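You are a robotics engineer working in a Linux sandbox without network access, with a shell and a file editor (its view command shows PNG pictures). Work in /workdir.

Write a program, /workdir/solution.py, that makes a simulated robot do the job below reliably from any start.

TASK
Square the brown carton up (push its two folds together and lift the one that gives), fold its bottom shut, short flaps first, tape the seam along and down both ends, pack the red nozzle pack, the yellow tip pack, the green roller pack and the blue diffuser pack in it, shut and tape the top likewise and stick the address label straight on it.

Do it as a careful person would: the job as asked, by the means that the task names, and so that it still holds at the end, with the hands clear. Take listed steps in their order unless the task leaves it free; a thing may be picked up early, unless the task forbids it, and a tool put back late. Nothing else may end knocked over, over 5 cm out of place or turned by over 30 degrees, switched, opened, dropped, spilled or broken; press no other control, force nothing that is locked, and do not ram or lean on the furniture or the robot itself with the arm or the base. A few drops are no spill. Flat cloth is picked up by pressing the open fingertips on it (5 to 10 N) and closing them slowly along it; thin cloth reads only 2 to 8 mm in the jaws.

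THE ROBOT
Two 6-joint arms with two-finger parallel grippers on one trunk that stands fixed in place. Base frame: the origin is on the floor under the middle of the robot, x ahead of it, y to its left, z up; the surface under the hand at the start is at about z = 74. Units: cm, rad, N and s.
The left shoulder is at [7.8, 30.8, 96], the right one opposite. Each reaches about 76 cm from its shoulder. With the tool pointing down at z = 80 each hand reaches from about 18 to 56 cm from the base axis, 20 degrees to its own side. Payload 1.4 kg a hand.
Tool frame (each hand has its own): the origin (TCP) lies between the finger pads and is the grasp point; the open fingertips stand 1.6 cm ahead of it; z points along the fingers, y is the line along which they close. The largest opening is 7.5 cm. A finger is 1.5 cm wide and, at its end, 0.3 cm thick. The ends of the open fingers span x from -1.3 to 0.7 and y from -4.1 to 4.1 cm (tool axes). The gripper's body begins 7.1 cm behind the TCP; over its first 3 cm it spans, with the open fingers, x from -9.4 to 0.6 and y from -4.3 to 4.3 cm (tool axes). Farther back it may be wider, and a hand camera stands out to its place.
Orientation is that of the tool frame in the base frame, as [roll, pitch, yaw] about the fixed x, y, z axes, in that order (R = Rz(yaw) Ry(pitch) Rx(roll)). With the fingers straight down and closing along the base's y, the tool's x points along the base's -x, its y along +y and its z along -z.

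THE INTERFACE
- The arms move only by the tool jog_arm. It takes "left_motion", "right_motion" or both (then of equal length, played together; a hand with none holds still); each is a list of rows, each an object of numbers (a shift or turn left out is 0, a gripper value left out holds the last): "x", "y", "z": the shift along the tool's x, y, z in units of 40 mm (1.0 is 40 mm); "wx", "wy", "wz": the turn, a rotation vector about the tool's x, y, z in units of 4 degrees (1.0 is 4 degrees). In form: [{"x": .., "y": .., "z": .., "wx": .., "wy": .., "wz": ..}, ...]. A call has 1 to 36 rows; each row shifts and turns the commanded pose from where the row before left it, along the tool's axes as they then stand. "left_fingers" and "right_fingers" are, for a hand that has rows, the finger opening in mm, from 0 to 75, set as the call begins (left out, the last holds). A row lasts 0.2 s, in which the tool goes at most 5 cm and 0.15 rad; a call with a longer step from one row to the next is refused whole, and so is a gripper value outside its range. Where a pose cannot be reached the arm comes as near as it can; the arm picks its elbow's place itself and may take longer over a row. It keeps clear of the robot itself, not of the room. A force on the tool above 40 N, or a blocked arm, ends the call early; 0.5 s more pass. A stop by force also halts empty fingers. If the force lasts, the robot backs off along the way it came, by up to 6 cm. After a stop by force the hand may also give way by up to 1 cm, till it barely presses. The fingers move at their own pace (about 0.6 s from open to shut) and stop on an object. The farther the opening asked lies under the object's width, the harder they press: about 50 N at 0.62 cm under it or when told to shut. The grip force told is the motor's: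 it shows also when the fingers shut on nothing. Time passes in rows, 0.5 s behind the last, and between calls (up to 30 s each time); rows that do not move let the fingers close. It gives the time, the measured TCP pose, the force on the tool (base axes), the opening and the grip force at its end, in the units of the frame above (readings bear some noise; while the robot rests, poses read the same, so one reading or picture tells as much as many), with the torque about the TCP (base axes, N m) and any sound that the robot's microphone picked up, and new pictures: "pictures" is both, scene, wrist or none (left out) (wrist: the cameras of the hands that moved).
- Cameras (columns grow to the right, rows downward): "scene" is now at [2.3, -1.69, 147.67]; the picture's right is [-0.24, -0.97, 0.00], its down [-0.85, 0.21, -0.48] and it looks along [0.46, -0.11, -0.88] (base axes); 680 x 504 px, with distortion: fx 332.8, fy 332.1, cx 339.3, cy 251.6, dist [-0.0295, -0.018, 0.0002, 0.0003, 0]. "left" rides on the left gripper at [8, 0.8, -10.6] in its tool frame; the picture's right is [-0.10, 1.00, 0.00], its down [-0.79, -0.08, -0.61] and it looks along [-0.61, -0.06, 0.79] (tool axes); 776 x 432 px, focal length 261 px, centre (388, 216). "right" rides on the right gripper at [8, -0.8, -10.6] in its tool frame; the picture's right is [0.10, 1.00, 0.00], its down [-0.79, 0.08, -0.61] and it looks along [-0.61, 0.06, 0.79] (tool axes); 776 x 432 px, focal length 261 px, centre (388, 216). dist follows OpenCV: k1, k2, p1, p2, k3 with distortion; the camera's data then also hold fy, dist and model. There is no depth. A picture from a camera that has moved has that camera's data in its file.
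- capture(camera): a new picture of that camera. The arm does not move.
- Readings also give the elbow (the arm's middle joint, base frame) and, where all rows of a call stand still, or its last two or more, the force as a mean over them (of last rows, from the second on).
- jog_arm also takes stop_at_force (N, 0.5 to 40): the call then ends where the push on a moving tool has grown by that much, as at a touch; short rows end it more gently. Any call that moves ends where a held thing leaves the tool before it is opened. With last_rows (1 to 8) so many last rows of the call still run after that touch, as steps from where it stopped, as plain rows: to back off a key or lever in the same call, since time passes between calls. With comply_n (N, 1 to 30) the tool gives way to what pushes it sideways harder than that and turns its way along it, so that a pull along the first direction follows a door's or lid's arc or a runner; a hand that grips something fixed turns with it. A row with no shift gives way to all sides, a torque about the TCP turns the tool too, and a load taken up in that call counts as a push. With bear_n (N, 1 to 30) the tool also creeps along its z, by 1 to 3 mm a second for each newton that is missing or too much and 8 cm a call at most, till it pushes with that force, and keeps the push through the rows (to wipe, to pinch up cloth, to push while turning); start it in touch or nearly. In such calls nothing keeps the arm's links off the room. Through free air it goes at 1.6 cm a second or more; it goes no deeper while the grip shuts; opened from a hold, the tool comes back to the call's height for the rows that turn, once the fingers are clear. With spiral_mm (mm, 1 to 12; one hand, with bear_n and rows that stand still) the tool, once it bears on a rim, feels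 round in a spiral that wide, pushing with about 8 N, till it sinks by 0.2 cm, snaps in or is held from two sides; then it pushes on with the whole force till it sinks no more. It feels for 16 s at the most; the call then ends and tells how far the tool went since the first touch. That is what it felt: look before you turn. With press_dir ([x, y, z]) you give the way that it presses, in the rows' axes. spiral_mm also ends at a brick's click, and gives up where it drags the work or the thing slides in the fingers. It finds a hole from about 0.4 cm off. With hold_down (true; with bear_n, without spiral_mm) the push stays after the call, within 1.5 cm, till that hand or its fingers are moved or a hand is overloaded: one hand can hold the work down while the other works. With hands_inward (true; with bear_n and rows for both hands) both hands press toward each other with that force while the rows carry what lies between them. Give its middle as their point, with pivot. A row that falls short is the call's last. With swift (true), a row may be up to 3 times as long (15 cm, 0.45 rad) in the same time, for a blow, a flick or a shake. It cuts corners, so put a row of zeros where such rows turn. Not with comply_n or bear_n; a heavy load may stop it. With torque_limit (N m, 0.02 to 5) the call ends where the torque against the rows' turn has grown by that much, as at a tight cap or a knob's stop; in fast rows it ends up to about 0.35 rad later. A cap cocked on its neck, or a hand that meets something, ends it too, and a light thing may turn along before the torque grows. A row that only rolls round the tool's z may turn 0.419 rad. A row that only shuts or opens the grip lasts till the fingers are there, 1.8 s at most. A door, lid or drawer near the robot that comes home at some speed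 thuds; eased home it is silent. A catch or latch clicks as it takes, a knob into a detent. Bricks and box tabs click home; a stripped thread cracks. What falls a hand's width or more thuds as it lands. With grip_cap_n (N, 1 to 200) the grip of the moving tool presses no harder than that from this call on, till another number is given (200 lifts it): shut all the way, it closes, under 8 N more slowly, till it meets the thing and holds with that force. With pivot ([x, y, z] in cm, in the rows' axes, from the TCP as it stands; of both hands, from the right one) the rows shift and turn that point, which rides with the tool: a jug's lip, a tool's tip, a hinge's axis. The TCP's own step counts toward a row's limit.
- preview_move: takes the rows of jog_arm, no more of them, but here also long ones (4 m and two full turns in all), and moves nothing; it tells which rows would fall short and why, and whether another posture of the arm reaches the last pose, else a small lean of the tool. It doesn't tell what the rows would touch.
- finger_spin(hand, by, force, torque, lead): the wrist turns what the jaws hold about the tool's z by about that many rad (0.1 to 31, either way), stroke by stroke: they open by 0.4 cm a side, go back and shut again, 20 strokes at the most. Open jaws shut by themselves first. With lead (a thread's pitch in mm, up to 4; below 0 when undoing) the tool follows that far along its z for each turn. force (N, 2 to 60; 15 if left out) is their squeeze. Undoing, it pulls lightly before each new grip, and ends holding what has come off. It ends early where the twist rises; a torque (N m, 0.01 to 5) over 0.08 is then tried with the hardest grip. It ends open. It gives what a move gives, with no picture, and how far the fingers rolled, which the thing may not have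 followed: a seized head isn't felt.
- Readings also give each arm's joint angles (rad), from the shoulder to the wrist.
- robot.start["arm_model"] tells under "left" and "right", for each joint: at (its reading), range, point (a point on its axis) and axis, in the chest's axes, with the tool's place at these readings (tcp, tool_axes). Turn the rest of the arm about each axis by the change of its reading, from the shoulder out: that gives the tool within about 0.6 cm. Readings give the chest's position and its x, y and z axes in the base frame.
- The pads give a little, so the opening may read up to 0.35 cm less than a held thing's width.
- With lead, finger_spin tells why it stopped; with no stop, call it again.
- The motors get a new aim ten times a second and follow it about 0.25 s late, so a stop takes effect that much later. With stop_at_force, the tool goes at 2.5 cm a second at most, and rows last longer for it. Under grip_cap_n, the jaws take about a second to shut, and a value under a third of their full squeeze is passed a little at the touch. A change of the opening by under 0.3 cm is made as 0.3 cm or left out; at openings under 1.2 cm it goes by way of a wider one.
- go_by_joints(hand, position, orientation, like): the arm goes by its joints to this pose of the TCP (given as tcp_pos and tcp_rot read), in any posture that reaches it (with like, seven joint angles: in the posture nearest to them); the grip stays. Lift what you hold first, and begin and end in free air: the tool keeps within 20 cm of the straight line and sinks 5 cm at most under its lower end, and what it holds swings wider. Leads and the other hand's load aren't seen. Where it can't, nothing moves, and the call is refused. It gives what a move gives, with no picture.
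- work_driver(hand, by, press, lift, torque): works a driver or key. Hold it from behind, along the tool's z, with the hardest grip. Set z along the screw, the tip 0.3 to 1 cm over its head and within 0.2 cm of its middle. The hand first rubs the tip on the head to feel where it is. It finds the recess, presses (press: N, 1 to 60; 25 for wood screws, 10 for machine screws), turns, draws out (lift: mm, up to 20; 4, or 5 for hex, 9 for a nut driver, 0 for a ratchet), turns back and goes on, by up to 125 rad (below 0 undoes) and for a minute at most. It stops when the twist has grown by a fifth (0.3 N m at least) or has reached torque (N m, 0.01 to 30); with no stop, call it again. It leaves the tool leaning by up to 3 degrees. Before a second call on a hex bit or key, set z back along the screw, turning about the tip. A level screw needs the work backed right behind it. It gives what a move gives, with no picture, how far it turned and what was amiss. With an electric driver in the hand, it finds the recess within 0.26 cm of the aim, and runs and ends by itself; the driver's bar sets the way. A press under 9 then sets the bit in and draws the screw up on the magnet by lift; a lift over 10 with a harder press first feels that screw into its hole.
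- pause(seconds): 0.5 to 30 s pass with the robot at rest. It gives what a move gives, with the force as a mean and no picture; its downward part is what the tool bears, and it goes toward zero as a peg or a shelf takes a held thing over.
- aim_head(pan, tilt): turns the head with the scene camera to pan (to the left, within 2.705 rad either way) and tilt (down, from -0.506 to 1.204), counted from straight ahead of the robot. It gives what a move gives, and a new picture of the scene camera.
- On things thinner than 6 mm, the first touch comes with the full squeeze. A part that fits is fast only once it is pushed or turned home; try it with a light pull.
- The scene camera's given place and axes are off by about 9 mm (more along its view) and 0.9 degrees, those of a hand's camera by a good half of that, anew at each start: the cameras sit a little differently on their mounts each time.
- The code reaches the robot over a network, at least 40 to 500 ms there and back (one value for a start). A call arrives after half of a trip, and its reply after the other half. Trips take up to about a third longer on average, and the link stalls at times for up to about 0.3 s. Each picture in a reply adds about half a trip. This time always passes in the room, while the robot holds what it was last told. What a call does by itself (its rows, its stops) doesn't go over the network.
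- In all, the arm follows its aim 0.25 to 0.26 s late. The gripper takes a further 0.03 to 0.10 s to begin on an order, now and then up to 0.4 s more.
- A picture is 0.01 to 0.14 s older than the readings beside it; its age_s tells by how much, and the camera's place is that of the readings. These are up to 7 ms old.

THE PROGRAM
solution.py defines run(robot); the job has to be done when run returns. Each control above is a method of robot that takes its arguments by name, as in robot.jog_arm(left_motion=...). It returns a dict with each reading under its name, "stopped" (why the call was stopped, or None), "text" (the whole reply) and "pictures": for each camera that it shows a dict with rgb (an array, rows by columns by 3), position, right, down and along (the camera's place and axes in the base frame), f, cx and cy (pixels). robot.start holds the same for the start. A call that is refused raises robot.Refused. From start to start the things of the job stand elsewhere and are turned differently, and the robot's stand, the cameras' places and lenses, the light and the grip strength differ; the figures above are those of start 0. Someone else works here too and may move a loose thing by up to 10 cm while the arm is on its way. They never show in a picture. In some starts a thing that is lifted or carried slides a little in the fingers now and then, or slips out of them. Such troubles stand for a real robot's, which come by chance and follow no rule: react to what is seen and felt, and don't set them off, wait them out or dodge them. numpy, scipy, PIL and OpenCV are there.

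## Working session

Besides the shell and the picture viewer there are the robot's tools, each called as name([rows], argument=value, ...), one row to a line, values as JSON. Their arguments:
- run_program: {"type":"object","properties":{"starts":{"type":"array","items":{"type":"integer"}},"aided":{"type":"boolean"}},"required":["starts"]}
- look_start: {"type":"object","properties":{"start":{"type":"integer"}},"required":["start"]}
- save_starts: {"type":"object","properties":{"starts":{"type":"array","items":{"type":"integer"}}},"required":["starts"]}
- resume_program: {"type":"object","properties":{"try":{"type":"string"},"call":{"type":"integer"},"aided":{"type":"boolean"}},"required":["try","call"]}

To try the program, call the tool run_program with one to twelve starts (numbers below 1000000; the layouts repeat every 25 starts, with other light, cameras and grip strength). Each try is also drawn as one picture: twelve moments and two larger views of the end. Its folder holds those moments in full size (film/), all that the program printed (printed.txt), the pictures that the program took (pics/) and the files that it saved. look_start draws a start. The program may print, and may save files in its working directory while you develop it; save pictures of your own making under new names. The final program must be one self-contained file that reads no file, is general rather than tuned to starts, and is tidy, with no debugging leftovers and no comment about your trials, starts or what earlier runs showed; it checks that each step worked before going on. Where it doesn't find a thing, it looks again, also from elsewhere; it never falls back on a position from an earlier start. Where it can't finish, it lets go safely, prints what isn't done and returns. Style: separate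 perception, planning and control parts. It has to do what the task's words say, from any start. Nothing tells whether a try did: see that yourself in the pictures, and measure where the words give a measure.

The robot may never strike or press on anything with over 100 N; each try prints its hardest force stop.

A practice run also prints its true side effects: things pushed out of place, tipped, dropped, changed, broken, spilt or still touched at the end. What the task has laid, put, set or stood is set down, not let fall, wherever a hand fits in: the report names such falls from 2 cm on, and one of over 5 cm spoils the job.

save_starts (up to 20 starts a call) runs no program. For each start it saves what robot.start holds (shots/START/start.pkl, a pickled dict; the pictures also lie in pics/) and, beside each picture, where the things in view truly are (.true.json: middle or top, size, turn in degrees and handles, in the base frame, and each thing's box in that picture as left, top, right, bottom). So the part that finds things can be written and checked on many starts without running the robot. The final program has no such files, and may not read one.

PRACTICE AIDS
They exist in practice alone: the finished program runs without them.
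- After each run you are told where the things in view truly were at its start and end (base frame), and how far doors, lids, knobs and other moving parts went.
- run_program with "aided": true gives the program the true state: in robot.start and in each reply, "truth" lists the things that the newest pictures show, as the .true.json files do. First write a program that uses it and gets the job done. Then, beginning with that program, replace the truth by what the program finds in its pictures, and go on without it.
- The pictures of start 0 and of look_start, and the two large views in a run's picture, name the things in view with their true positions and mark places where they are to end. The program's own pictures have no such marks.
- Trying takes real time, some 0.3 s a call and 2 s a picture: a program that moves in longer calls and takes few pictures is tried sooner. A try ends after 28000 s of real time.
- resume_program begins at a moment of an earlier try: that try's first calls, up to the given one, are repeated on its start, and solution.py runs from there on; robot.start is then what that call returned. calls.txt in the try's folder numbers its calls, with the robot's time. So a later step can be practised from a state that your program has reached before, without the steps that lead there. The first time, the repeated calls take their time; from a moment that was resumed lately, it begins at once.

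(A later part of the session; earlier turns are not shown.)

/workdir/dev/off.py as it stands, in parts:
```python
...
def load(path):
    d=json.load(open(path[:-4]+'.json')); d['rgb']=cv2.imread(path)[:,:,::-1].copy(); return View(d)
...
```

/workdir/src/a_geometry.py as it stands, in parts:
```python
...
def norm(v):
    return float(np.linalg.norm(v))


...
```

run_program(starts=[0,2,5,7], aided=true)

```text
start 0: the program ran to its end; ended at 184 s after 93 calls; force stops 3, the hardest at 40 N; side effects: none; picture: runs/094_start0/film.png
truly, at the start (base frame, cm): brown carton middle [43.6, -23.1, 74.2], turned -72.0 degrees; red nozzle pack middle [43.4, -3.7, 75.5], turned 99.0 degrees; brown carton inside top [39.4, -24.6, 81.8], turned -72.0 degrees; yellow tip pack middle [39.0, 8.3, 75.4], turned -92.0 degrees; green roller pack middle [61.9, 4.9, 75.6], turned 133.0 degrees; blue diffuser pack middle [54.4, 15.4, 75.5], turned 33.0 degrees; address label middle [73.7, -6.7, 81.5], turned -87.0 degrees; brown carton left bottom flap middle [34.4, -22.5, 74.8], turned to 0.0 degrees (shut 90.0, open 0.0); brown carton front bottom flap middle [35.2, -25.9, 74.2], turned to 0.0 degrees (shut 90.0, open 0.0); brown carton left wall middle [42.5, -19.8, 74.8], turned to 2.0 degrees (shut 90.0, open 0.0); brown carton back bottom flap middle [39.9, -40.2, 75.1], turned to 0.0 degrees (shut 90.0, open 0.0); brown carton left top flap middle [50.6, -17.1, 74.8], turned to 0.0 degrees (shut 90.0, open 0.0); brown carton front top flap middle [52.0, -20.4, 74.2], turned to 0.0 degrees (shut 90.0, open 0.0); brown carton back wall middle [48.3, -37.4, 75.1], turned to 178.0 degrees (shut 90.0, open 0.0); brown carton back top flap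 middle [56.7, -34.6, 75.1], turned to 0.0 degrees (shut 90.0, open 0.0)
truly, at the end (base frame, cm): brown carton middle [47.2, -10.1, 74.2], turned -79.0 degrees; red nozzle pack middle [50.8, 27.4, 75.5], turned 91.0 degrees; brown carton inside top [42.8, -10.9, 81.8], turned -79.0 degrees; yellow tip pack middle [40.9, 27.2, 75.4], turned -88.0 degrees; green roller pack middle [61.2, 27.3, 75.6], turned 131.0 degrees; blue diffuser pack middle [54.4, 15.4, 75.5], turned 33.0 degrees; address label middle [73.7, -6.7, 81.5], turned -87.0 degrees; brown carton right bottom flap middle [42.3, -29.4, 76.9], turned to -0.0 degrees (shut 90.0, open 0.0); brown carton back bottom flap middle [41.1, -25.5, 80.0], turned to 0.0 degrees (shut 90.0, open 0.0); brown carton back wall middle [49.9, -23.8, 80.0], turned to 158.8 degrees (shut 90.0, open 0.0)
truly, parts that move: brown carton left bottom flap turns from 90 (shut) to 0 (open) degrees: 0 at the start, 0 to 0 on the way, 0 at the end; brown carton front bottom flap turns from 90 (shut) to 0 (open) degrees: 0 at the start, 0 to 0.5 on the way, 0.5 at the end; brown carton left wall turns from 90 (shut) to 0 (open) degrees: 2 at the start, 2 to 31.6 on the way, 21.2 at the end; brown carton back bottom flap turns from 90 (shut) to 0 (open) degrees: 0 at the start, 0 to 0 on the way, 0 at the end; brown carton left top flap turns from 90 (shut) to 0 (open) degrees: 0 at the start, 0 to 0 on the way, 0 at the end; brown carton front top flap turns from 90 (shut) to 0 (open) degrees: 0 at the start, 0 to 0.4 on the way, 0.4 at the end; brown carton back wall turns from 90 (shut) to 0 (open) degrees: 178 at the start, 148.4 to 178 on the way, 158.8 at the end; brown carton back top flap turns from 90 (shut) to 0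 (open) degrees: 0 at the start, 0 to 0 on the way, -0 at the end
FAILED squaring the carton up: a hand fell short on its way | 184 s, 93 calls, 23 pics | ['a move was stopped: stopped in row 19 (left hand): the force on the tool passed its limit at 40 N (the readings are from after the stop); the commanded pose is now the measured one @ send < <genexpr>', 'a move was stopped: stopped in row 2 (right hand): the force on the tool passed its limit at 40 N (the readings are from after the stop); the commanded pose is now the measured one @ send < <genexpr>', 'a move was stopped: stopped in row 2 (right hand): the force on the tool passed its limit at 40 N (the readings are from after the stop); the commanded pose is now the measured one @ send < <genexpr>', 'a move was stopped: stopped in row 3 (right hand): the arm was blocked; the commanded pose is now the measured one @ send < <genexpr>', 'a hand fell short on its way @ travel < park', 'a hand fell short on its way @ travel < park']

start 2: the program ran to its end; ended at 250 s after 105 calls; force stops 0; side effects: none; picture: runs/094_start2/film.png
truly, at the start (base frame, cm): brown carton middle [45.6, -16.2, 74.2], turned -69.0 degrees; red nozzle pack middle [37.4, 7.6, 75.5], turned -107.0 degrees; brown carton inside top [41.5, -17.8, 81.8], turned -69.0 degrees; yellow tip pack middle [46.6, 3.6, 75.4], turned 39.0 degrees; green roller pack middle [45.5, 16.4, 75.6], turned -167.0 degrees; blue diffuser pack middle [56.9, 10.3, 75.5], turned -8.0 degrees; address label middle [67.9, 3.1, 81.5], turned -77.0 degrees; brown carton left bottom flap middle [36.4, -16.0, 74.8], turned to 0.0 degrees (shut 90.0, open 0.0); brown carton front bottom flap middle [37.4, -19.4, 74.2], turned to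 0.0 degrees (shut 90.0, open 0.0); brown carton left wall middle [44.3, -12.9, 74.8], turned to 2.0 degrees (shut 90.0, open 0.0); brown carton back bottom flap middle [42.8, -33.4, 75.1], turned to 0.0 degrees (shut 90.0, open 0.0); brown carton back wall middle [51.1, -30.1, 75.1], turned to 178.0 degrees (shut 90.0, open 0.0); brown carton left top flap middle [52.3, -9.8, 74.8], turned to 0.0 degrees (shut 90.0, open 0.0); brown carton front top flap middle [53.9, -13.0, 74.2], turned to 0.0 degrees (shut 90.0, open 0.0); brown carton back top flap middle [59.4, -26.9, 75.1], turned to 0.0 degrees (shut 90.0, open 0.0)
truly, at the end (base frame, cm): brown carton middle [34.9, -0.3, 86.6], turned -42.0 degrees; red nozzle pack middle [41.1, 37.3, 75.5], turned -86.0 degrees; brown carton inside top [40.1, 5.3, 91.1], turned -42.0 degrees; yellow tip pack middle [47.8, 28.2, 75.4], turned -45.0 degrees; green roller pack middle [50.9, 38.2, 75.6], turned 94.0 degrees; blue diffuser pack middle [35.0, 28.3, 75.5], turned -42.0 degrees; address label middle [67.9, 3.1, 81.5], turned -77.0 degrees; brown carton left bottom flap middle [34.3, 8.4, 95.1], turned to 1.3 degrees (shut 90.0, open 0.0); brown carton left wall middle [34.3, 8.5, 86.6], turned to 50.6 degrees (shut 90.0, open 0.0)
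truly, parts that move: brown carton left bottom flap turns from 90 (shut) to 0 (open) degrees: 0 at the start, 0 to 2.8 on the way, 1.3 at the end; brown carton front bottom flap turns from 90 (shut) to 0 (open) degrees: 0 at the start, -1.8 to 1.3 on the way, -0.1 at the end; brown carton left wall turns from 90 (shut) to 0 (open) degrees: 2 at the start, 2 to 132.7 on the way, 50.6 at the end; brown carton back bottom flap turns from 90 (shut) to 0 (open) degrees: 0 at the start, -17.2 to 0.5 on the way, -3.2 at the end; brown carton back wall turns from 90 (shut) to 0 (open) degrees: 178 at the start, 47.3 to 178 on the way, 132.8 at the end; brown carton left top flap turns from 90 (shut) to 0 (open) degrees: 0 at the start, 0 to 0 on the way, -0 at the end; brown carton front top flap turns from 90 (shut) to 0 (open) degrees: 0 at the start, 0 to 0.1 on the way, 0.1 at the end; brown carton back top flap turns from 90 (shut) to 0 (open) degrees: 0 at the start, 0 to 0 on the way, 0 at the end
FAILED folding its bottom shut: the carton is not seen as it should be | 250 s, 105 calls, 32 pics | ['the carton is not seen as it should be @ see_carton < pinch_short_flaps', 'the carton is not seen as it should be @ see_carton < attempt']

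start 5: the program ran to its end; ended at 218 s after 89 calls; force stops 0; side effects: none; picture: runs/094_start5/film.png
truly, at the start (base frame, cm): brown carton middle [43.0, -13.4, 74.2], turned -96.0 degrees; red nozzle pack middle [39.0, 21.1, 75.5], turned -96.0 degrees; brown carton inside top [38.5, -13.0, 81.8], turned -96.0 degrees; yellow tip pack middle [34.0, 10.4, 75.4], turned -117.0 degrees; green roller pack middle [51.1, 8.7, 75.6], turned 92.0 degrees; blue diffuser pack middle [47.7, 25.8, 75.5], turned -115.0 degrees; address label middle [67.2, 13.6, 81.5], turned -99.0 degrees; brown carton left bottom flap middle [34.9, -9.1, 74.8], turned to 0.0 degrees (shut 90.0, open 0.0); brown carton front bottom flap middle [34.1, -12.5, 74.2], turned to 0.0 degrees (shut 90.0, open 0.0); brown carton left wall middle [43.3, -9.9, 74.8], turned to 2.0 degrees (shut 90.0, open 0.0); brown carton back bottom flap middle [32.7, -27.5, 75.1], turned to 0.0 degrees (shut 90.0, open 0.0); brown carton back wall middle [41.5, -28.3, 75.1], turned to 178.0 degrees (shut 90.0, open 0.0); brown carton left top flap middle [51.8, -10.7, 74.8], turned to 0.0 degrees (shut 90.0, open 0.0); brown carton front top flap middle [51.8, -14.3, 74.2], turned to 0.0 degrees (shut 90.0, open 0.0); brown carton back top flap middle [50.4, -29.2, 75.1], turned to 0.0 degrees (shut 90.0, open 0.0); red tape gun middle [56.8, -42.5, 76.9], turned 15.0 degrees
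truly, at the end (base frame, cm): brown carton middle [34.2, -3.6, 86.6], turned -51.0 degrees; red nozzle pack middle [39.0, 21.1, 75.5], turned -96.0 degrees; brown carton inside top [40.2, 1.2, 91.1], turned -51.0 degrees; yellow tip pack middle [40.8, 38.3, 75.4], turned 95.0 degrees; green roller pack middle [50.8, 28.1, 75.6], turned 95.0 degrees; blue diffuser pack middle [50.8, 37.6, 75.5], turned 95.0 degrees; address label middle [67.2, 13.6, 81.5], turned -99.0 degrees
truly, parts that move: brown carton left bottom flap turns from 90 (shut) to 0 (open) degrees: 0 at the start, 0 to 12.8 on the way, 2.9 at the end; brown carton front bottom flap turns from 90 (shut) to 0 (open) degrees: 0 at the start, -11.2 to 0.5 on the way, -1.4 at the end; brown carton left wall turns from 90 (shut) to 0 (open) degrees: 2 at the start, 2 to 134.4 on the way, 56 at the end; brown carton back bottom flap turns from 90 (shut) to 0 (open) degrees: 0 at the start, -19 to 0 on the way, -7.3 at the end; brown carton back wall turns from 90 (shut) to 0 (open) degrees: 178 at the start, 45.6 to 178 on the way, 124 at the end; brown carton left top flap turns from 90 (shut) to 0 (open) degrees: 0 at the start, 0 to 0 on the way, -0 at the end; brown carton front top flap turns from 90 (shut) to 0 (open) degrees: 0 at the start, 0 to 0 on the way, 0 at the end; brown carton back top flap turns from 90 (shut) to 0 (open) degrees: 0 at the start, 0 to 0 on the way, 0 at the end
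FAILED folding its bottom shut: the carton is not seen as it should be | 218 s, 89 calls, 28 pics | ['the tube cannot be shifted @ shift_box < fold_braced', 'the carton is not seen as it should be @ see_carton < attempt']

start 7: the program ran to its end; ended at 357 s after 146 calls; force stops 0; side effects: none; picture: runs/094_start7/film.png
truly, at the start (base frame, cm): brown carton middle [47.1, -26.2, 74.2], turned -11.0 degrees; red nozzle pack middle [39.2, -2.4, 75.5], turned -101.0 degrees; brown carton inside top [46.3, -30.6, 81.8], turned -11.0 degrees; yellow tip pack middle [36.7, 19.0, 75.4], turned 133.0 degrees; green roller pack middle [51.5, 20.7, 75.6], turned 102.0 degrees; blue diffuser pack middle [46.3, 9.3, 75.5], turned 16.0 degrees; address label middle [61.9, 1.8, 81.5], turned -108.0 degrees; brown carton left wall middle [43.6, -25.6, 74.8], turned to 2.0 degrees (shut 90.0, open 0.0); brown carton left top flap middle [45.2, -17.2, 74.8], turned to 0.0 degrees (shut 90.0, open 0.0); brown carton left bottom flap middle [42.1, -33.9, 74.8], turned to 0.0 degrees (shut 90.0, open 0.0); brown carton front top flap middle [48.7, -17.5, 74.2], turned to 0.0 degrees (shut 90.0, open 0.0); brown carton front bottom flap middle [45.5, -35.0, 74.2], turned to 0.0 degrees (shut 90.0, open 0.0); brown carton back wall middle [61.8, -29.0, 75.1], turned to 178.0 degrees (shut 90.0, open 0.0); brown carton back top flap middle [63.5, -20.2, 75.1], turned to 0.0 degrees (shut 90.0, open 0.0); brown carton back bottom flap middle [60.2, -37.7, 75.1], turned to 0.0 degrees (shut 90.0, open 0.0); brown carton right top flap middle [66.8, -21.3, 74.4], turned to -0.0 degrees (shut 90.0, open 0.0)
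truly, at the end (base frame, cm): brown carton middle [45.8, -7.4, 93.9], turned -28.0 degrees; red nozzle pack middle [60.8, 27.7, 75.5], turned 1.0 degrees; yellow tip pack middle [41.1, 27.5, 75.4], turned 91.0 degrees; green roller pack middle [51.5, 20.7, 75.6], turned 102.0 degrees; blue diffuser pack middle [62.8, 17.5, 75.5], turned 0.0 degrees; address label middle [61.9, 1.8, 81.5], turned -108.0 degrees; brown carton front top flap middle [42.5, -13.5, 88.3], turned to 0.8 degrees (shut 90.0, open 0.0)
truly, parts that move: brown carton left wall turns from 90 (shut) to 0 (open) degrees: 2 at the start, 2 to 134.8 on the way, 89.9 at the end; brown carton left top flap turns from 90 (shut) to 0 (open) degrees: 0 at the start, -1.2 to 0 on the way, -1.2 at the end; brown carton left bottom flap turns from 90 (shut) to 0 (open) degrees: 0 at the start, 0 to 148.5 on the way, 89.5 at the end; brown carton front top flap turns from 90 (shut) to 0 (open) degrees: 0 at the start, -0.4 to 4.7 on the way, 0.8 at the end; brown carton front bottom flap turns from 90 (shut) to 0 (open) degrees: 0 at the start, 0 to 24.5 on the way, 11.5 at the end; brown carton back wall turns from 90 (shut) to 0 (open) degrees: 178 at the start, 45.2 to 178 on the way, 90.1 at the end; brown carton back top flap turns from 90 (shut) to 0 (open) degrees: 0 at the start, -0.3 to 11.1 on the way, 1.6 at the end; brown carton back bottom flap turns from 90 (shut) to 0 (open) degrees: 0 at the start, -18.6 to 90.3 on the way, 52.3 at the end
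FAILED folding its bottom shut: the carton is not seen as it should be | 357 s, 146 calls, 41 pics | ['the blue pack has moved @ see_pack_below < take_pack', 'the near flap is not folded @ fold_braced < attempt', 'the carton is not seen as it should be @ see_carton < attempt']
```

```bash
cd /workdir; grep -n "open_out" runs/094_start0/trace.txt | head -1; awk '/open_out/{f=1} f' runs/094_start0/trace.txt | cut -c1-200 | head -42
```

```text
64:#48 104 move<travel<approach<open_out L[43.1 1.5 78.2] F[-2 1 1] g0.0 R[44.7 -41.5 78.3] F[2 -2 -1] g0.0
#48 104 move<travel<approach<open_out L[43.1 1.5 78.2] F[-2 1 1] g0.0 R[44.7 -41.5 78.3] F[2 -2 -1] g0.0
#49 106 move<settle<approach<open_out L[43.6 1.7 78.1] F[0 0 0] g0.0 R[44.6 -41.5 78. ] F[0 0 0] g0.6
#50 106 picture<scene<find<see_carton PIC
    find_carton  [ 44.5 -12.    1.4] misfit 0.01 seen 0.97
#51 108 move<open_out<square_up L[43.5 1.6 75.4] F[-2 2 5] g0.0 R[44.8 -41.6 75.2] F[-1 1 3] g0.6
#52 111 move<open_out<square_up L[43.6 -0.2 76. ] F[-2 5 3] g0.0 R[44.8 -39.3 75.3] F[0 -4 1] g0.6
#53 115 move<open_out<square_up L[43.5 -0.2 75.9] F[-2 9 9] g0.0 R[44.7 -38.9 78. ] F[1 -9 -2] g0.6
#54 118 move<open_out<square_up L[43.5 -0.2 76. ] F[-1 13 10] g0.0 R[44.3 -38.1 82.1] F[-3 -11 1] g0.5
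#55 119 move<open_out<square_up L[43.5 -0.3 76. ] F[-1 15 10] g0.0 R[44.3 -37.9 82.5] F[1 -17 3] g0.5
#56 124 move<bend_over<open_out<square_up L[43.6 1.7 75.5] F[0 0 1] g0.0 R[49.8 -30.4 90.8] F[0 0 0] g0.6 STOPPED stopped in row 19 (left hand): the force on the tool passed its limit at 40 N (the rea
#57 125 anchor<move<bend_over<open_out | th=21
#58 126 anchor<move<bend_over<open_out
TROUBLE a move was stopped: stopped in row 19 (left hand): the force on the tool passed its limit at 40 N (the readings are from after the stop); the commanded pose is now the measured one @ send < <g
#59 127 move<free_hands L[43.7 1.7 75.5] F[0 0 0] g0.0 R[49.6 -30.3 90.8] F[0 0 0] g0.6
#60 132 move<travel<park<free_hands L[20. 50. 97.8] F[1 0 -4] g0.0 R[20.2 -50. 98. ] F[1 -1 1] g0.0
#61 132 picture<scene<find<see_things PIC | C=[47.2 -10.1 74.2],-79,t0 | rB=-0
    find_gun  [ 64.  -64.4  35. ] misfit 0.04 seen 0.96
    find_label  [73.6 -6.6  3.4] misfit 0.04 seen 0.99
#62 132 picture<scene<find<see_things PIC
    find_pack red (50.6,27.5,91)(8.0, 5.4, 3.0) misfit 0.01 seen 0.88
    find_pack yellow (40.9,27.3,93)(6.2, 4.2, 2.8) misfit 0.01 seen 0.95
    find_pack green (60.9,27.3,130)(4.6, 4.6, 3.2) misfit 0.06 seen 0.83
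    find_pack blue (54.2,15.6,32)(7.2, 3.6, 3.0) misfit 0.05 seen 0.84
#63 132 picture<scene<find<see_carton PIC
    find_carton  [ 47.3 -10.1  12.2  17.5] misfit 0.02 seen 0.96
#64 132 picture<scene<find<see_carton PIC
    find_carton  [ 47.4 -10.2  12.4  16.6] misfit 0.02 seen 0.96
#65 140 move<travel<approach<bend_again L[43.7 3.6 77.7] F[1 1 1] g0.0 R[53. -39.9 76.7] F[-3 -1 1] g0.0
#66 141 move<settle<approach<bend_again L[43.6 3.6 77.5] F[0 1 -1] g0.0 R[53.2 -39.8 75.8] F[2 -1 -1] g1.0 STOPPED stopped in row 2 (right hand): the force on the tool passed its limit at 40 N (the re
#67 142 anchor<move<settle<approach
#68 143 anchor<move<settle<approach
TROUBLE a move was stopped: stopped in row 2 (right hand): the force on the tool passed its limit at 40 N (the readings are from after the stop); the commanded pose is now the measured one @ send < <g
#69 144 move<free_hands L[43.7 3.6 77.5] F[0 -1 0] g0.0 R[52.7 -39.5 75.6] F[5 -3 -2] g1.0
#70 146 move<grip<free_hands R[52.7 -39.3 75.8] F[2 0 1] g2.0
#71 151 move<travel<park<free_hands L[20.3 50.1 97.9] F[1 1 0] g0.0 R[20.1 -50. 98. ] F[2 -2 2] g0.0
#72 151 picture<scene<find<see_things PIC
    find_gun  [ 64.1 -64.4  34.8] misfit 0.04 seen 0.96
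    find_label  [73.6 -6.6  3.6] misfit 0.04 seen 0.99
#73 151 picture<scene<find<see_things PIC
    find_pack red (50.6,27.5,91)(8.0, 5.4, 3.0) misfit 0.01 seen 0.88
    find_pack yellow (41.0,27.3,93)(6.2, 4.2, 2.8) misfit 0.00 seen 0.95
    find_pack green (60.9,27.4,129)(4.6, 4.6, 3.2) misfit 0.06 seen 0.83
```

```bash
cd /workdir; for s in 2 5; do echo "--- $s"; awk '/STEP 2/{f=1} f' runs/094_start$s/trace.txt | cut -c1-190 | sed -n 8,44p; done
```

```text
--- 2
#77 192 picture<scene<find<see_carton PIC
    find_carton  [ 42.8 -10.3   2.5  90.3] misfit 0.01 seen 0.87
#78 194 move<carry_tube<roll_box<stand_bottom_up L[32.1 -7.2 89.5] F[-1 2 2] g7.5
#79 195 move<carry_tube<roll_box<stand_bottom_up L[32.6 -7.7 91.6] F[0 -1 -1] g2.5 | bB=-3 | th=86
#80 197 move<carry_tube<roll_box<stand_bottom_up L[33.3 -7.9 93.4] F[-1 0 2] g0.5 | C=[41.9 -9.9 74.5],-89,t3 | bB=-17
#81 205 move<carry_tube<roll_box<stand_bottom_up L[47.9 -0.6 97.2] F[-6 3 -4] g0.3 | C=[33. -1.8 86.8],-89,t86 | bB=-5 | th=80
#82 206 move<carry_tube<roll_box<stand_bottom_up L[49.7 -0.7 96.4] F[-9 4 -4] g0.3 | C=[34.3 -1.9 86.9],-89,t89
#83 207 move<grip<carry_tube<roll_box L[49.8 -0.6 96.4] F[2 -2 0] g7.5
#84 209 move<carry_tube<roll_box<stand_bottom_up L[49.2 1.4 104.4] F[-6 3 -4] g7.5
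#85 209 picture<scene<find<see_carton PIC
    find_carton  [42.9 -2.1 -3.2  6.2 -3.7 -2.2 -5.7] misfit 0.03 seen 0.95
#86 209 picture<scene<roll_box<stand_bottom_up PIC
    top_face  open
=== STEP 3 folding its bottom shut at call 86
--- attempt fold_short_flaps at call 86
#87 216 move<travel<approach<pinch_short_flaps L[43.5 13.7 97.7] F[-2 0 0] g0.0 R[42. -18. 97.9] F[-5 0 -2] g0.0
#88 217 move<settle<approach<pinch_short_flaps L[43.8 13.8 97.5] F[-1 0 0] g0.0 R[42. -18. 97.5] F[0 -1 1] g0.0
#89 217 picture<scene<find<see_carton PIC
    find_carton  [42.8 -1.9 -0.6  6.3 -4.2  0.4 -0.8] misfit 0.04 seen 0.97
#90 221 move<pinch_short_flaps<fold_short_flaps<fold L[42.8 5. 93.2] F[-4 5 8] g0.0 R[42.8 -9. 92.8] F[-1 -2 6] g0.0 | C=[36.6 2.9 86.6],-53,t90 | rB=5 | th=16
#91 224 move<pinch_short_flaps<fold_short_flaps<fold L[43. 8.2 100.6] F[1 -1 0] g0.0 R[42.5 -11.9 99.8] F[-1 0 -3] g0.0 | C=[34.9 -0.5 86.9],-45,t86 | rB=1 | th=47
#92 224 picture<scene<find<see_carton PIC
    find_carton  [ 46.9   0.5  84.9 -24.7  29.1  15.5 -12.6] misfit 0.16 seen 0.83
#93 226 picture<scene<find<see_carton PIC
    find_carton  [ 46.    1.6 -85.2  35.2 -12.  -14.8   9.7] misfit 0.16 seen 0.85
#94 228 picture<scene<find<see_carton PIC
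    find_carton  [48.1 -1.8 74.7 -0.2 27.3  3.2 -3. ] misfit 0.16 seen 0.81
TROUBLE the carton is not seen as it should be @ see_carton < pinch_short_flaps
#95 230 move<free_hands<fold L[43. 8.2 100.9] F[-4 2 -2] g0.0 R[42.4 -11.9 99.7] F[-1 -1 -1] g0.0
#96 237 move<travel<park<free_hands L[19.9 50. 98.2] F[0 0 0] g0.0 R[20.3 -50.1 98.1] F[1 0 0] g0.0 | C=[34.9 -0.3 86.6],-42,t90 | th=51
#97 238 picture<scene<find<see_things PIC
    find_gun  [ 60.8 -54.    7.2] misfit 0.03 seen 0.96
    find_label  None misfit 1.00 seen 0.00
#98 240 picture<scene<find<see_things PIC
    find_label  None misfit 1.00 seen 0.00
#99 242 picture<scene<find<see_things PIC
    find_label  None misfit 1.00 seen 0.00
--- 5
#63 166 picture<scene<find<see_carton PIC
    find_carton  [ 43.9  -5.9 -11.9  89.8] misfit 0.01 seen 0.87
#64 168 move<carry_tube<roll_box<stand_bottom_up L[34.5 -1.3 89.8] F[-2 1 2] g7.4
#65 169 move<carry_tube<roll_box<stand_bottom_up L[34.5 -1.3 90.4] F[0 0 -1] g2.5
#66 170 move<carry_tube<roll_box<stand_bottom_up L[35.6 -2. 93.7] F[1 0 1] g0.3 | C=[43.4 -6.5 74.9],-101,t5 | bB=-19
#67 178 move<carry_tube<roll_box<stand_bottom_up L[48.9 -1.1 98.9] F[-6 2 -1] g0.3 | C=[34.1 -3. 86.6],-87,t85 | bB=-1 | th=83
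#68 179 move<carry_tube<roll_box<stand_bottom_up L[49.9 -1.2 97.7] F[-7 2 -2] g0.3 | C=[34.1 -3. 86.7],-87,t90
#69 181 move<grip<carry_tube<roll_box L[49.6 -0.8 96.6] F[-1 1 0] g7.5 | bB=-4
#70 183 move<carry_tube<roll_box<stand_bottom_up L[49.1 1.3 104.2] F[-7 3 -3] g7.5
#71 183 picture<scene<find<see_carton PIC
    find_carton  [42.3 -3.2 -2.8  4.  -3.8 -2.5 -0.3] misfit 0.03 seen 0.95
#72 183 picture<scene<roll_box<stand_bottom_up PIC
    top_face  open
=== STEP 3 folding its bottom shut at call 72
--- attempt fold_short_flaps at call 72
#73 189 move<travel<approach<pinch_short_flaps L[43.1 12.7 97.4] F[1 -1 1] g0.0 R[41.5 -19.2 97.9] F[4 -2 1] g0.0
#74 190 move<settle<approach<pinch_short_flaps R[41.5 -19. 97.4] F[1 -1 0] g0.0
#75 190 picture<scene<find<see_carton PIC
    find_carton  [42.2 -3.   1.2  4.1 -3.   0.7 -1.5] misfit 0.03 seen 0.97
#76 194 move<pinch_short_flaps<fold_short_flaps<fold L[42.2 4. 93.2] F[-3 4 7] g0.0 R[42. -10.5 92.4] F[0 -5 6] g0.0 | C=[35.4 0.9 86.6],-57,t90 | rB=16 | lB=12 | fB=-10 | bB=-15 | th=24
#77 195 move<pinch_short_flaps<fold_short_flaps<fold L[42.6 4.5 92.9] F[-5 6 11] g0.0 R[42.5 -10.5 92.4] F[-2 -5 10] g0.0 | C=[35.8 1.4 86.6],-57,t90
#78 198 move<pinch_short_flaps<fold_short_flaps<fold L[42.7 7.5 99.7] F[-2 1 -2] g0.0 R[42.4 -13.4 99.2] F[-1 0 -2] g0.0 | C=[34.2 -3.6 86.6],-51,t90 | rB=7 | lB=3 | bB=-7 | fB=-1 | th=56
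#79 198 picture<scene<find<see_carton PIC
    find_carton  [ 44.7  -3.6  41.6 -19.  -14.2  16.   21.1] misfit 0.15 seen 0.75
#80 200 picture<scene<find<see_carton PIC
    find_carton  [ 43.4  -0.7 -84.7  24.4   9.9 -19.9   8. ] misfit 0.11 seen 0.88
TROUBLE the tube cannot be shifted @ shift_box < fold_braced
#81 202 move<free_hands<fold L[42.6 7.4 99.8] F[4 -1 1] g0.0 R[42.4 -13.4 99.4] F[4 1 2] g0.0
#82 209 move<travel<park<free_hands L[20.1 50. 97.9] F[1 1 2] g0.0 R[20.1 -50.1 98.2] F[0 0 1] g0.0
#83 211 picture<scene<find<see_things PIC
    find_gun  [ 56.7 -42.5  14.7] misfit 0.02 seen 0.95
    find_label  [67.  13.4 -8.8] misfit 0.01 seen 0.99
#84 211 picture<scene<find<see_things PIC
    find_pack red (39.0,20.9,84)(8.0, 5.4, 3.0) misfit 0.01 seen 0.93
    find_pack yellow (40.7,38.0,94)(6.2, 4.2, 2.8) misfit 0.01 seen 0.92
    find_pack green (50.6,27.9,96)(4.6, 4.6, 3.2) misfit 0.07 seen 0.83
    find_pack blue (50.5,37.3,93)(7.2, 3.6, 3.0) misfit 0.05 seen 0.84
```

```bash
cd /workdir; python3 - <<'E'
import pickle,glob,numpy as np
for r in sorted(glob.glob('runs/08[6-9]_*')+glob.glob('runs/09[014]_*')):
    try: L=pickle.load(open(r+'/log.pkl','rb'))
    except: continue
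    E=[e for e in L if e[2].startswith('move<open_out')]
    if not E: continue
    s=r[5:]
    for k,e in enumerate(E):
        x=e[3]; l,rr=np.array(x['left_tcp_pos']),np.array(x['right_tcp_pos'])
        if k and e[0]!=E[k-1][0]+1: s+='\n     again'; first=k
        if k==0: first=0
        if k-first==1: d0=np.linalg.norm((l-rr)[:2]); z0=rr[2]; D0=np.linalg.norm(l-rr); s+=' d%.1f'%d0
        if k-first>1:
            th=[t['now'] for t in x.get('truth') or [] if 'left wall' in t['name']]
            s+=' | c%.1f D%.1f z%.1f F%d,%d th%s'%(d0-np.linalg.norm((l-rr)[:2]),D0-np.linalg.norm(l-rr),rr[2]-z0,x['left_contact_force'][1],x['right_contact_force'][1],round(th[0]) if th else '?')
    print(s)
E
```

```text
086_start0 d39.2 | c0.4 D0.4 z2.6 F7,-9 th4 | c3.0 D2.2 z7.8 F8,-10 th35
086_start12 d40.1 | c0.3 D0.2 z2.4 F9,-9 th4 | c3.1 D2.2 z7.9 F11,-11 th36
086_start24 d40.0 | c0.3 D0.2 z2.8 F9,-10 th2 | c1.0 D0.3 z6.9 F12,-13 th2 | c1.3 D0.6 z7.3 F14,-17 th2
     again d40.0 | c0.3 D0.2 z2.8 F9,-9 th3 | c2.7 D1.7 z7.6 F10,-10 th34
086_start5 d39.0 | c0.4 D0.3 z2.8 F7,-9 th3 | c2.5 D1.7 z7.5 F9,-7 th32
089_start0 d39.2 | c0.5 D0.4 z2.7 F6,-11 th2 | c3.2 D2.3 z8.0 F9,-10 th36
089_start2 d38.3 | c0.6 D0.5 z2.4 F7,-8 th2 | c2.6 D1.8 z7.2 F8,-8 th31
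089_start3 d39.5 | c0.4 D0.3 z2.5 F7,-8 th3 | c2.5 D1.7 z7.4 F9,-11 th32
089_start5 d39.0 | c0.4 D0.3 z2.8 F6,-9 th3 | c2.5 D1.8 z7.5 F11,-8 th32
089_start7 d39.1 | c0.4 D0.2 z2.7 F7,-12 th4 | c2.6 D1.7 z7.6 F9,-11 th33
089_start8 d39.2 | c0.5 D0.4 z2.7 F7,-8 th2 | c3.0 D2.3 z7.6 F10,-8 th35
090_start0 d39.2 | c0.4 D0.4 z2.7 F9,-9 th3 | c3.0 D2.2 z7.9 F10,-9 th35
090_start2 d38.3 | c0.6 D0.5 z2.7 F8,-6 th3 | c2.6 D1.8 z7.5 F9,-9 th32
090_start3 d39.5 | c0.4 D0.3 z2.6 F8,-12 th4 | c2.4 D1.7 z7.2 F12,-10 th31
090_start7 d39.1 | c0.4 D0.3 z2.6 F7,-5 th3 | c2.8 D1.8 z7.8 F8,-9 th34
091_start0 d39.3 | c0.5 D0.4 z2.7 F8,-6 th4 | c2.9 D2.2 z7.8 F9,-9 th34
091_start2 d38.3 | c0.6 D0.5 z2.5 F7,-8 th3 | c2.6 D1.8 z7.4 F11,-9 th31
091_start5 d38.9 | c0.5 D0.3 z3.0 F7,-7 th2 | c1.2 D0.6 z6.9 F9,-10 th2 | c3.7 D2.6 z8.8 F12,-8 th40
091_start7 d39.0 | c0.4 D0.3 z2.5 F8,-11 th3 | c2.6 D1.7 z7.5 F10,-8 th33
094_start0 d39.1 | c0.4 D0.4 z2.7 F9,-9 th2 | c1.2 D0.8 z6.8 F13,-10 th2 | c1.5 D1.0 z7.2 F14,-17 th2
094_start2 d38.2 | c0.6 D0.5 z2.8 F7,-11 th2 | c2.8 D1.9 z7.6 F11,-8 th33
094_start5 d39.0 | c0.5 D0.4 z2.9 F7,-9 th2 | c2.8 D2.0 z7.6 F10,-9 th33
094_start7 d39.0 | c0.4 D0.3 z2.6 F9,-9 th3 | c3.1 D2.0 z8.2 F9,-6 th36
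```

```bash
cd /workdir; awk '/STEP 3/{f=1} f' runs/094_start7/trace.txt | grep -v "^    find_\(pack\|gun\|label\)" | cut -c1-200 | sed -n 5,64p | sed 's/<fold_short_flaps<fold//; s/move<//'
```

```text
#92 233 picture<scene<find<see_carton PIC
    find_carton  [42.8 -3.7  1.2 -0.2 -0.8 -0.4  0.1] misfit 0.01 seen 0.97
#93 238 pinch_short_flaps L[42.7 3.2 92. ] F[1 0 4] g0.0 R[43.1 -11. 92.2] F[-2 -2 4] g0.0 | lB=105 | rB=104
#94 239 pinch_short_flaps L[42.4 2.8 89.8] F[-2 0 3] g0.0 R[43. -10.1 90. ] F[1 1 2] g0.0 | lB=125 | rB=123
#95 240 pinch_short_flaps L[42.5 4. 88. ] F[-1 -2 2] g0.0 R[43. -11.4 88.3] F[1 3 2] g0.0 | lB=146 | rB=144
#96 256 pause<pinch_short_flaps
#97 260 pinch_short_flaps L[42.5 10.3 98.2] F[1 0 1] g0.0 R[43.4 -17.6 98.1] F[-2 1 -2] g0.0 | rB=88 | lB=90
#98 260 picture<scene<find<see_carton PIC
    find_carton  [42.9 -3.7  1.9 90.  90.6 -0.1 -2.4] misfit 0.02 seen 0.97
--- attempt fold_braced at call 98
#99 267 travel<approach<squeeze_along L[42.4 11.7 87.1] F[0 1 1] g0.0 R[42.3 -18.8 86.9] F[-2 0 0] g0.0
#100 267 picture<scene<find<see_carton PIC
    find_carton  [42.9 -3.8  1.7 90.  90.1 -0.3 -0.7] misfit 0.02 seen 0.96
#101 270 squeeze_along<shift_box<fold_braced L[42.5 8.4 87.3] F[-6 5 -2] g0.0 R[42. -15.6 87.1] F[0 -5 0] g0.0
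#102 276 squeeze_along<shift_box<fold_braced L[33.5 -2.1 87.6] F[-6 4 0] g0.0 R[54. -14.3 87.3] F[-1 -1 0] g0.0 | C=[39.9 -15. 86.6],-28,t90 | th=88
#103 278 squeeze_along<shift_box<fold_braced L[30.4 -0.2 87.1] F[2 -2 -1] g0.0 R[56.7 -15.8 86.9] F[-6 1 -1] g0.0 | fT=1
#104 278 picture<scene<find<see_carton PIC
    find_carton  [44.3 -8.2 61.6 90.6 93.5 -1.1 -0.5] misfit 0.01 seen 0.93
#105 286 travel<approach<fold_braced L[47. 3.1 98.9] F[0 0 1] g0.0 R[36.9 -18. 91.1] F[-4 -1 -1] g0.0
#106 287 settle<approach<fold_braced L[47.1 3.4 98.3] F[0 -1 0] g0.0
#107 287 picture<scene<find<see_carton PIC
    find_carton  [44.2 -8.4 61.9 90.3 90.5 -2.2 -1.5] misfit 0.03 seen 0.94
#108 290 fold_braced<fold L[45.7 0.8 98.1] F[2 1 1] g0.0 R[38.1 -15.6 91.4] F[0 -2 1] g0.0
#109 292 fold_braced<fold L[44.9 -0.8 98. ] F[0 6 0] g0.0 R[38.3 -15.5 91.3] F[-4 -6 -1] g0.0 | C=[40.1 -14.6 86.6],-28,t90 | bB=16
#110 294 fold_braced<fold L[44. -2.4 97.1] F[3 5 8] g0.0 R[38.2 -15.5 91.2] F[-5 -4 -1] g0.0 | bB=37
#111 295 fold_braced<fold L[43.3 -3.7 95.3] F[5 3 7] g0.0 R[38.2 -15.5 91.2] F[-1 -3 3] g0.0 | bB=65
#112 297 fold_braced<fold L[43.2 -4.2 93.4] F[-2 4 5] g0.0 R[38.2 -15.6 91.2] F[0 -1 3] g0.0 | bB=90
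#113 298 fold_braced<fold L[43.2 -4.2 93.4] F[0 3 7] g0.0 R[38.2 -15.6 91.2] F[-1 0 1] g0.0
#114 299 fold_braced<fold L[43.2 -4.2 93.3] F[-3 4 10] g0.0 R[38.2 -15.6 91.2] F[0 0 1] g0.0
#115 306 pause<fold_braced<fold
#116 309 fold_braced<fold L[46. 1.3 97.6] F[1 -2 0] g0.0 R[37. -17.8 90.9] F[0 0 1] g0.0 | C=[40. -15.5 86.6],-28,t90 | bB=53
#117 309 picture<scene<find<see_carton PIC
    find_carton  [44.4 -9.  61.8 90.9 91.  54.8  1. ] misfit 0.03 seen 0.93
--- attempt fold_braced at call 117
#118 314 travel<approach<fold_braced L[47.1 2.9 90.8] F[-5 3 0] g0.0 R[36.9 -18.7 98.3] F[-1 -2 1] g0.0
#119 315 settle<approach<fold_braced L[47.4 2.6 91. ] F[3 0 -1] g0.0
#120 315 picture<scene<find<see_carton PIC
    find_carton  [44.4 -9.  62.5 89.9 91.5 55.6 -0.4] misfit 0.03 seen 0.94
#121 317 fold_braced<fold L[45.6 -0.1 91. ] F[2 2 1] g0.0 R[38.4 -16.3 98.7] F[2 -2 1] g0.0
#122 319 fold_braced<fold L[45.4 -0.1 90.5] F[2 6 0] g0.0 R[39.5 -14.9 98.6] F[-4 -6 2] g0.0 | C=[40.7 -16.5 90.4],-24,t106 | fB=7
#123 321 fold_braced<fold L[45.9 1. 90.1] F[3 7 -2] g0.0 R[40.4 -13.8 97.7] F[-8 -9 7] g0.0 | C=[41.6 -15.5 89.9],-24,t106 | fB=12 | bT=10
#124 322 fold_braced<fold L[46.4 2. 89.6] F[2 8 -2] g0.0 R[41.9 -12.5 98.1] F[-6 -10 10] g0.0 | C=[42.9 -14.7 90.5],-24,t109 | th=92
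#125 323 fold_braced<fold L[46.7 2.6 89.4] F[4 10 -3] g0.0 R[42.5 -11.3 98.1] F[-8 -10 13] g0.0 | C=[43.3 -14. 90.9],-24,t112 | fB=23
#126 325 fold_braced<fold L[46.8 3. 89.2] F[4 11 -3] g0.0 R[42.8 -10.6 98.2] F[-8 -13 19] g0.0 | C=[43.6 -13.6 91.2],-24,t114
#127 326 fold_braced<fold L[47. 3.5 89. ] F[6 12 -4] g0.0 R[43.1 -9.9 97.9] F[-8 -13 19] g0.0 | C=[43.8 -13.1 91.5],-24,t116
#128 327 fold_braced<fold L[47.2 4. 88.7] F[6 10 -6] g0.0 R[43.5 -9.2 98. ] F[-9 -12 21] g0.0 | C=[44.1 -12.5 91.7],-24,t118
#129 328 fold_braced<fold L[47.5 4.6 88.3] F[8 10 -4] g0.0 R[44. -8.2 98.2] F[-9 -10 21] g0.0 | C=[44.5 -11.7 92.1],-24,t120
#130 329 fold_braced<fold L[47.8 5.2 87.9] F[2 15 -7] g0.0 R[44.4 -7.3 98.3] F[-9 -12 22] g0.0 | C=[44.8 -11. 92.4],-24,t123
#131 330 fold_braced<fold L[47.9 5.5 87.8] F[6 12 -5] g0.0 R[44.7 -6.7 98.3] F[-9 -10 23] g0.0 | C=[45. -10.5 92.5],-24,t125 | bB=56
#132 331 fold_braced<fold L[47.9 5.6 87.7] F[6 12 -6] g0.0 R[44.8 -6.5 98.3] F[-7 -11 21] g0.0
#133 333 pause<fold_braced<fold
#134 336 fold_braced<fold L[50.2 7.8 90.8] F[-1 -1 0] g0.0 R[41.2 -11.2 98.3] F[1 1 -1] g0.0 | C=[45.8 -7.4 93.9],-28,t142 | bB=52 | fB=12 | bT=2
#135 336 picture<scene<find<see_carton PIC
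    find_carton  [ 47.6  -6.8  45.6 121.7 113.7 -19.7  33.8] misfit 0.08 seen 0.85
TROUBLE the near flap is not folded @ fold_braced < attempt
#136 338 free_hands<fold L[50.2 7.8 90.8] F[-1 0 0] g0.0 R[41.4 -11.2 98.4] F[-2 0 0] g0.0
#137 342 travel<park<free_hands L[20.1 50.1 98.2] F[2 2 2] g0.0 R[20.2 -50. 98. ] F[1 0 -2] g0.0
#138 342 picture<scene<find<see_things PIC
#139 344 picture<scene<find<see_things PIC
#140 346 picture<scene<find<see_things PIC
```

```bash
cd /workdir; sed -n 57,79p src/c_poses.py; awk '/^#74 /{f=1} f' runs/094_start0/trace.txt | grep -v "^    find_\(pack\|gun\|label\)" | cut -c1-170 | head -28; grep -n "def tube_form" -B2 -A12 src/b_perception.py; grep -n "def standing_form" -A22 src/b_perception.py
```

```text
    return None


FORK_OPENING, OVERBEND, NEAREST_TUBE = 0.5, 133.0, 40.5
BRACING_TIP, FORK_TIP = finger_edge(1), finger_edge(-1, FORK_OPENING)


def bracing_pose(carton, point, angle=0.0, force=np.zeros(3)):
    """The left fingertip at the fold that stays down; it leans and then backs away as the short walls pass an angle."""
    point = point + carton.R @ LEFT * max(0.0, 9.2 * math.tan(math.radians(max(angle - 90, 0))) - 5.0)
    pose = placing(point, leaning(yaw_of(carton.R) - 65, np.interp(angle, (30, 105), (28, 58)), -1), BRACING_TIP)
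    return bearing("left", pose, (point, force))


def fork_pose(carton, point, force=np.zeros(3)):
    """The right fingertips, a little apart, at the fold that gives."""
    return bearing("right", placing(point, leaning(yaw_of(carton.R) + 65, 40, 1), FORK_TIP), (point, force))


def fold_arc(angle, radius=SHORT_WALL):
    """How far the fold that gives has come, in the carton's frame, when the short walls stand at an angle."""
    return vec(0.0, SHORT_WALL - radius * cos(angle), radius * sin(angle) - 0.5)

#74 151 picture<scene<find<see_carton PIC
    find_carton  [ 47.3 -10.1  12.4  17.2] misfit 0.02 seen 0.96
#75 151 picture<scene<find<see_carton PIC
    find_carton  [ 47.4 -10.1  12.6  16.6] misfit 0.02 seen 0.96
#76 158 move<travel<approach<bend_again L[43.6 3.9 77.5] F[2 -1 -1] g0.0 R[52.1 -39. 76.1] F[3 -1 -3] g0.0
#77 160 move<settle<approach<bend_again R[52.1 -38.8 75.3] F[2 -2 0] g0.6
#78 161 move<settle<approach<bend_again R[51.7 -38.8 75.2] F[-10 4 6] g0.6
#79 162 move<settle<approach<bend_again R[52.4 -39.3 74.5] F[-8 -1 8] g0.6 STOPPED stopped in row 2 (right hand): the force on the tool passed its limit at 40 N (the read
#80 164 anchor<move<settle<approach
TROUBLE a move was stopped: stopped in row 2 (right hand): the force on the tool passed its limit at 40 N (the readings are from after the stop); the commanded pose is no
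#81 166 move<free_hands L[43.6 3.9 77.4] F[-1 0 0] g0.0 R[50. -38.4 71.6] F[-4 2 -1] g0.6 STOPPED stopped in row 3 (right hand): the arm was blocked; the commanded pose i
#82 167 anchor<move<free_hands
#83 168 anchor<move<free_hands
TROUBLE a move was stopped: stopped in row 3 (right hand): the arm was blocked; the commanded pose is now the measured one @ send < <genexpr>
#84 170 move<free_hands<free_hands L[43.5 3.8 77.5] F[1 0 0] g0.0 R[53.6 -40. 75.3] F[-3 2 -1] g0.6
#85 171 move<travel<park<free_hands L[46.2 11.5 79.8] F[4 -1 -2] g0.0 R[52.7 -41.2 75.7] F[-4 2 -1] g0.0 SHORT
#86 172 anchor<move<travel<park
#87 173 anchor<move<travel<park
TROUBLE a hand fell short on its way @ travel < park
#88 174 move<free_hands<free_hands<free_hands L[46.2 11.4 79.8] F[0 0 -1] g0.0 R[52.9 -41.2 76. ] F[2 -2 0] g0.0
#89 175 move<travel<park<free_hands L[46.8 15.2 81. ] F[4 0 -2] g0.0 R[52.9 -41.4 76.3] F[3 -2 1] g0.0 SHORT
#90 176 anchor<move<travel<park
#91 178 anchor<move<travel<park
TROUBLE a hand fell short on its way @ travel < park
#92 179 move<free_hands L[46.8 15.3 80.9] F[0 0 0] g0.0 R[51.7 -40.8 75.4] F[0 0 0] g0.0
#93 184 move<travel<park<free_hands L[20.1 50. 97.9] F[0 0 0] g0.0 R[20. -50. 98.] F[0 -1 1] g0.0
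FAILED squaring the carton up: a hand fell short on its way
332-
333-
334:def tube_form(lean):
335-    over = -SHORT_WALL * cos(lean)
336-    size = 2 * HALF_TUBE, 2 * HALF_LENGTH + abs(over), 0.7 + SHORT_WALL * sin(lean)
337-    return Form(tube_shape, (lean,), lambda frame: block_on(frame, size, y=over / 2))
338-
339-
340-def standing_form(top, folded=0):
341-    """The standing box with so many of its upper flaps folded."""
342-    angles = tuple(flap.rest * (number < folded) for number, flap in enumerate(FLAPS))
343-    return Form(standing_shape(top), angles, lambda frame: box_block(frame, top + FLAP * cos(min(angles))), top / 2 + 3.2,
344-                top == BOTTOM_UP and not folded)
345-
346-
340:def standing_form(top, folded=0):
341-    """The standing box with so many of its upper flaps folded."""
342-    angles = tuple(flap.rest * (number < folded) for number, flap in enumerate(FLAPS))
343-    return Form(standing_shape(top), angles, lambda frame: box_block(frame, top + FLAP * cos(min(angles))), top / 2 + 3.2,
344-                top == BOTTOM_UP and not folded)
345-
346-
347-def shut_form(top):
348-    return Form(standing_shape(top), (), lambda frame: box_block(frame, top), top / 2 + 3.2)
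349-
350-
351-def trusted(fit):
352-    return fit.misfit < 0.14 and fit.seen > 0.45
353-
354-
355-def find_carton(view, table, form, near):
356-    """The carton in a form, where it is expected or else anywhere."""
357-    card = cv2.morphologyEx((view.coloured("card") > 0.5).astype(np.uint8), cv2.MORPH_CLOSE, np.ones((3, 3)))
358-    holes = np.zeros(card.shape, np.uint8)
359-    cv2.drawContours(holes, cv2.findContours(card, cv2.RETR_EXTERNAL, cv2.CHAIN_APPROX_SIMPLE)[0], -1, 1, -1)
360-    evidence = np.maximum(view.evidence("card"), 2.0 * cv2.erode(holes, np.ones((3, 3))) - 1).astype(np.float32)
361-    evidence[cv2.dilate(view.coloured("tape").astype(np.float32), np.ones((3, 3))) > 0.9] = 0.0
362-    steps, yaw = (10.0,) * len(form.more), yaw_of(near.R)
```

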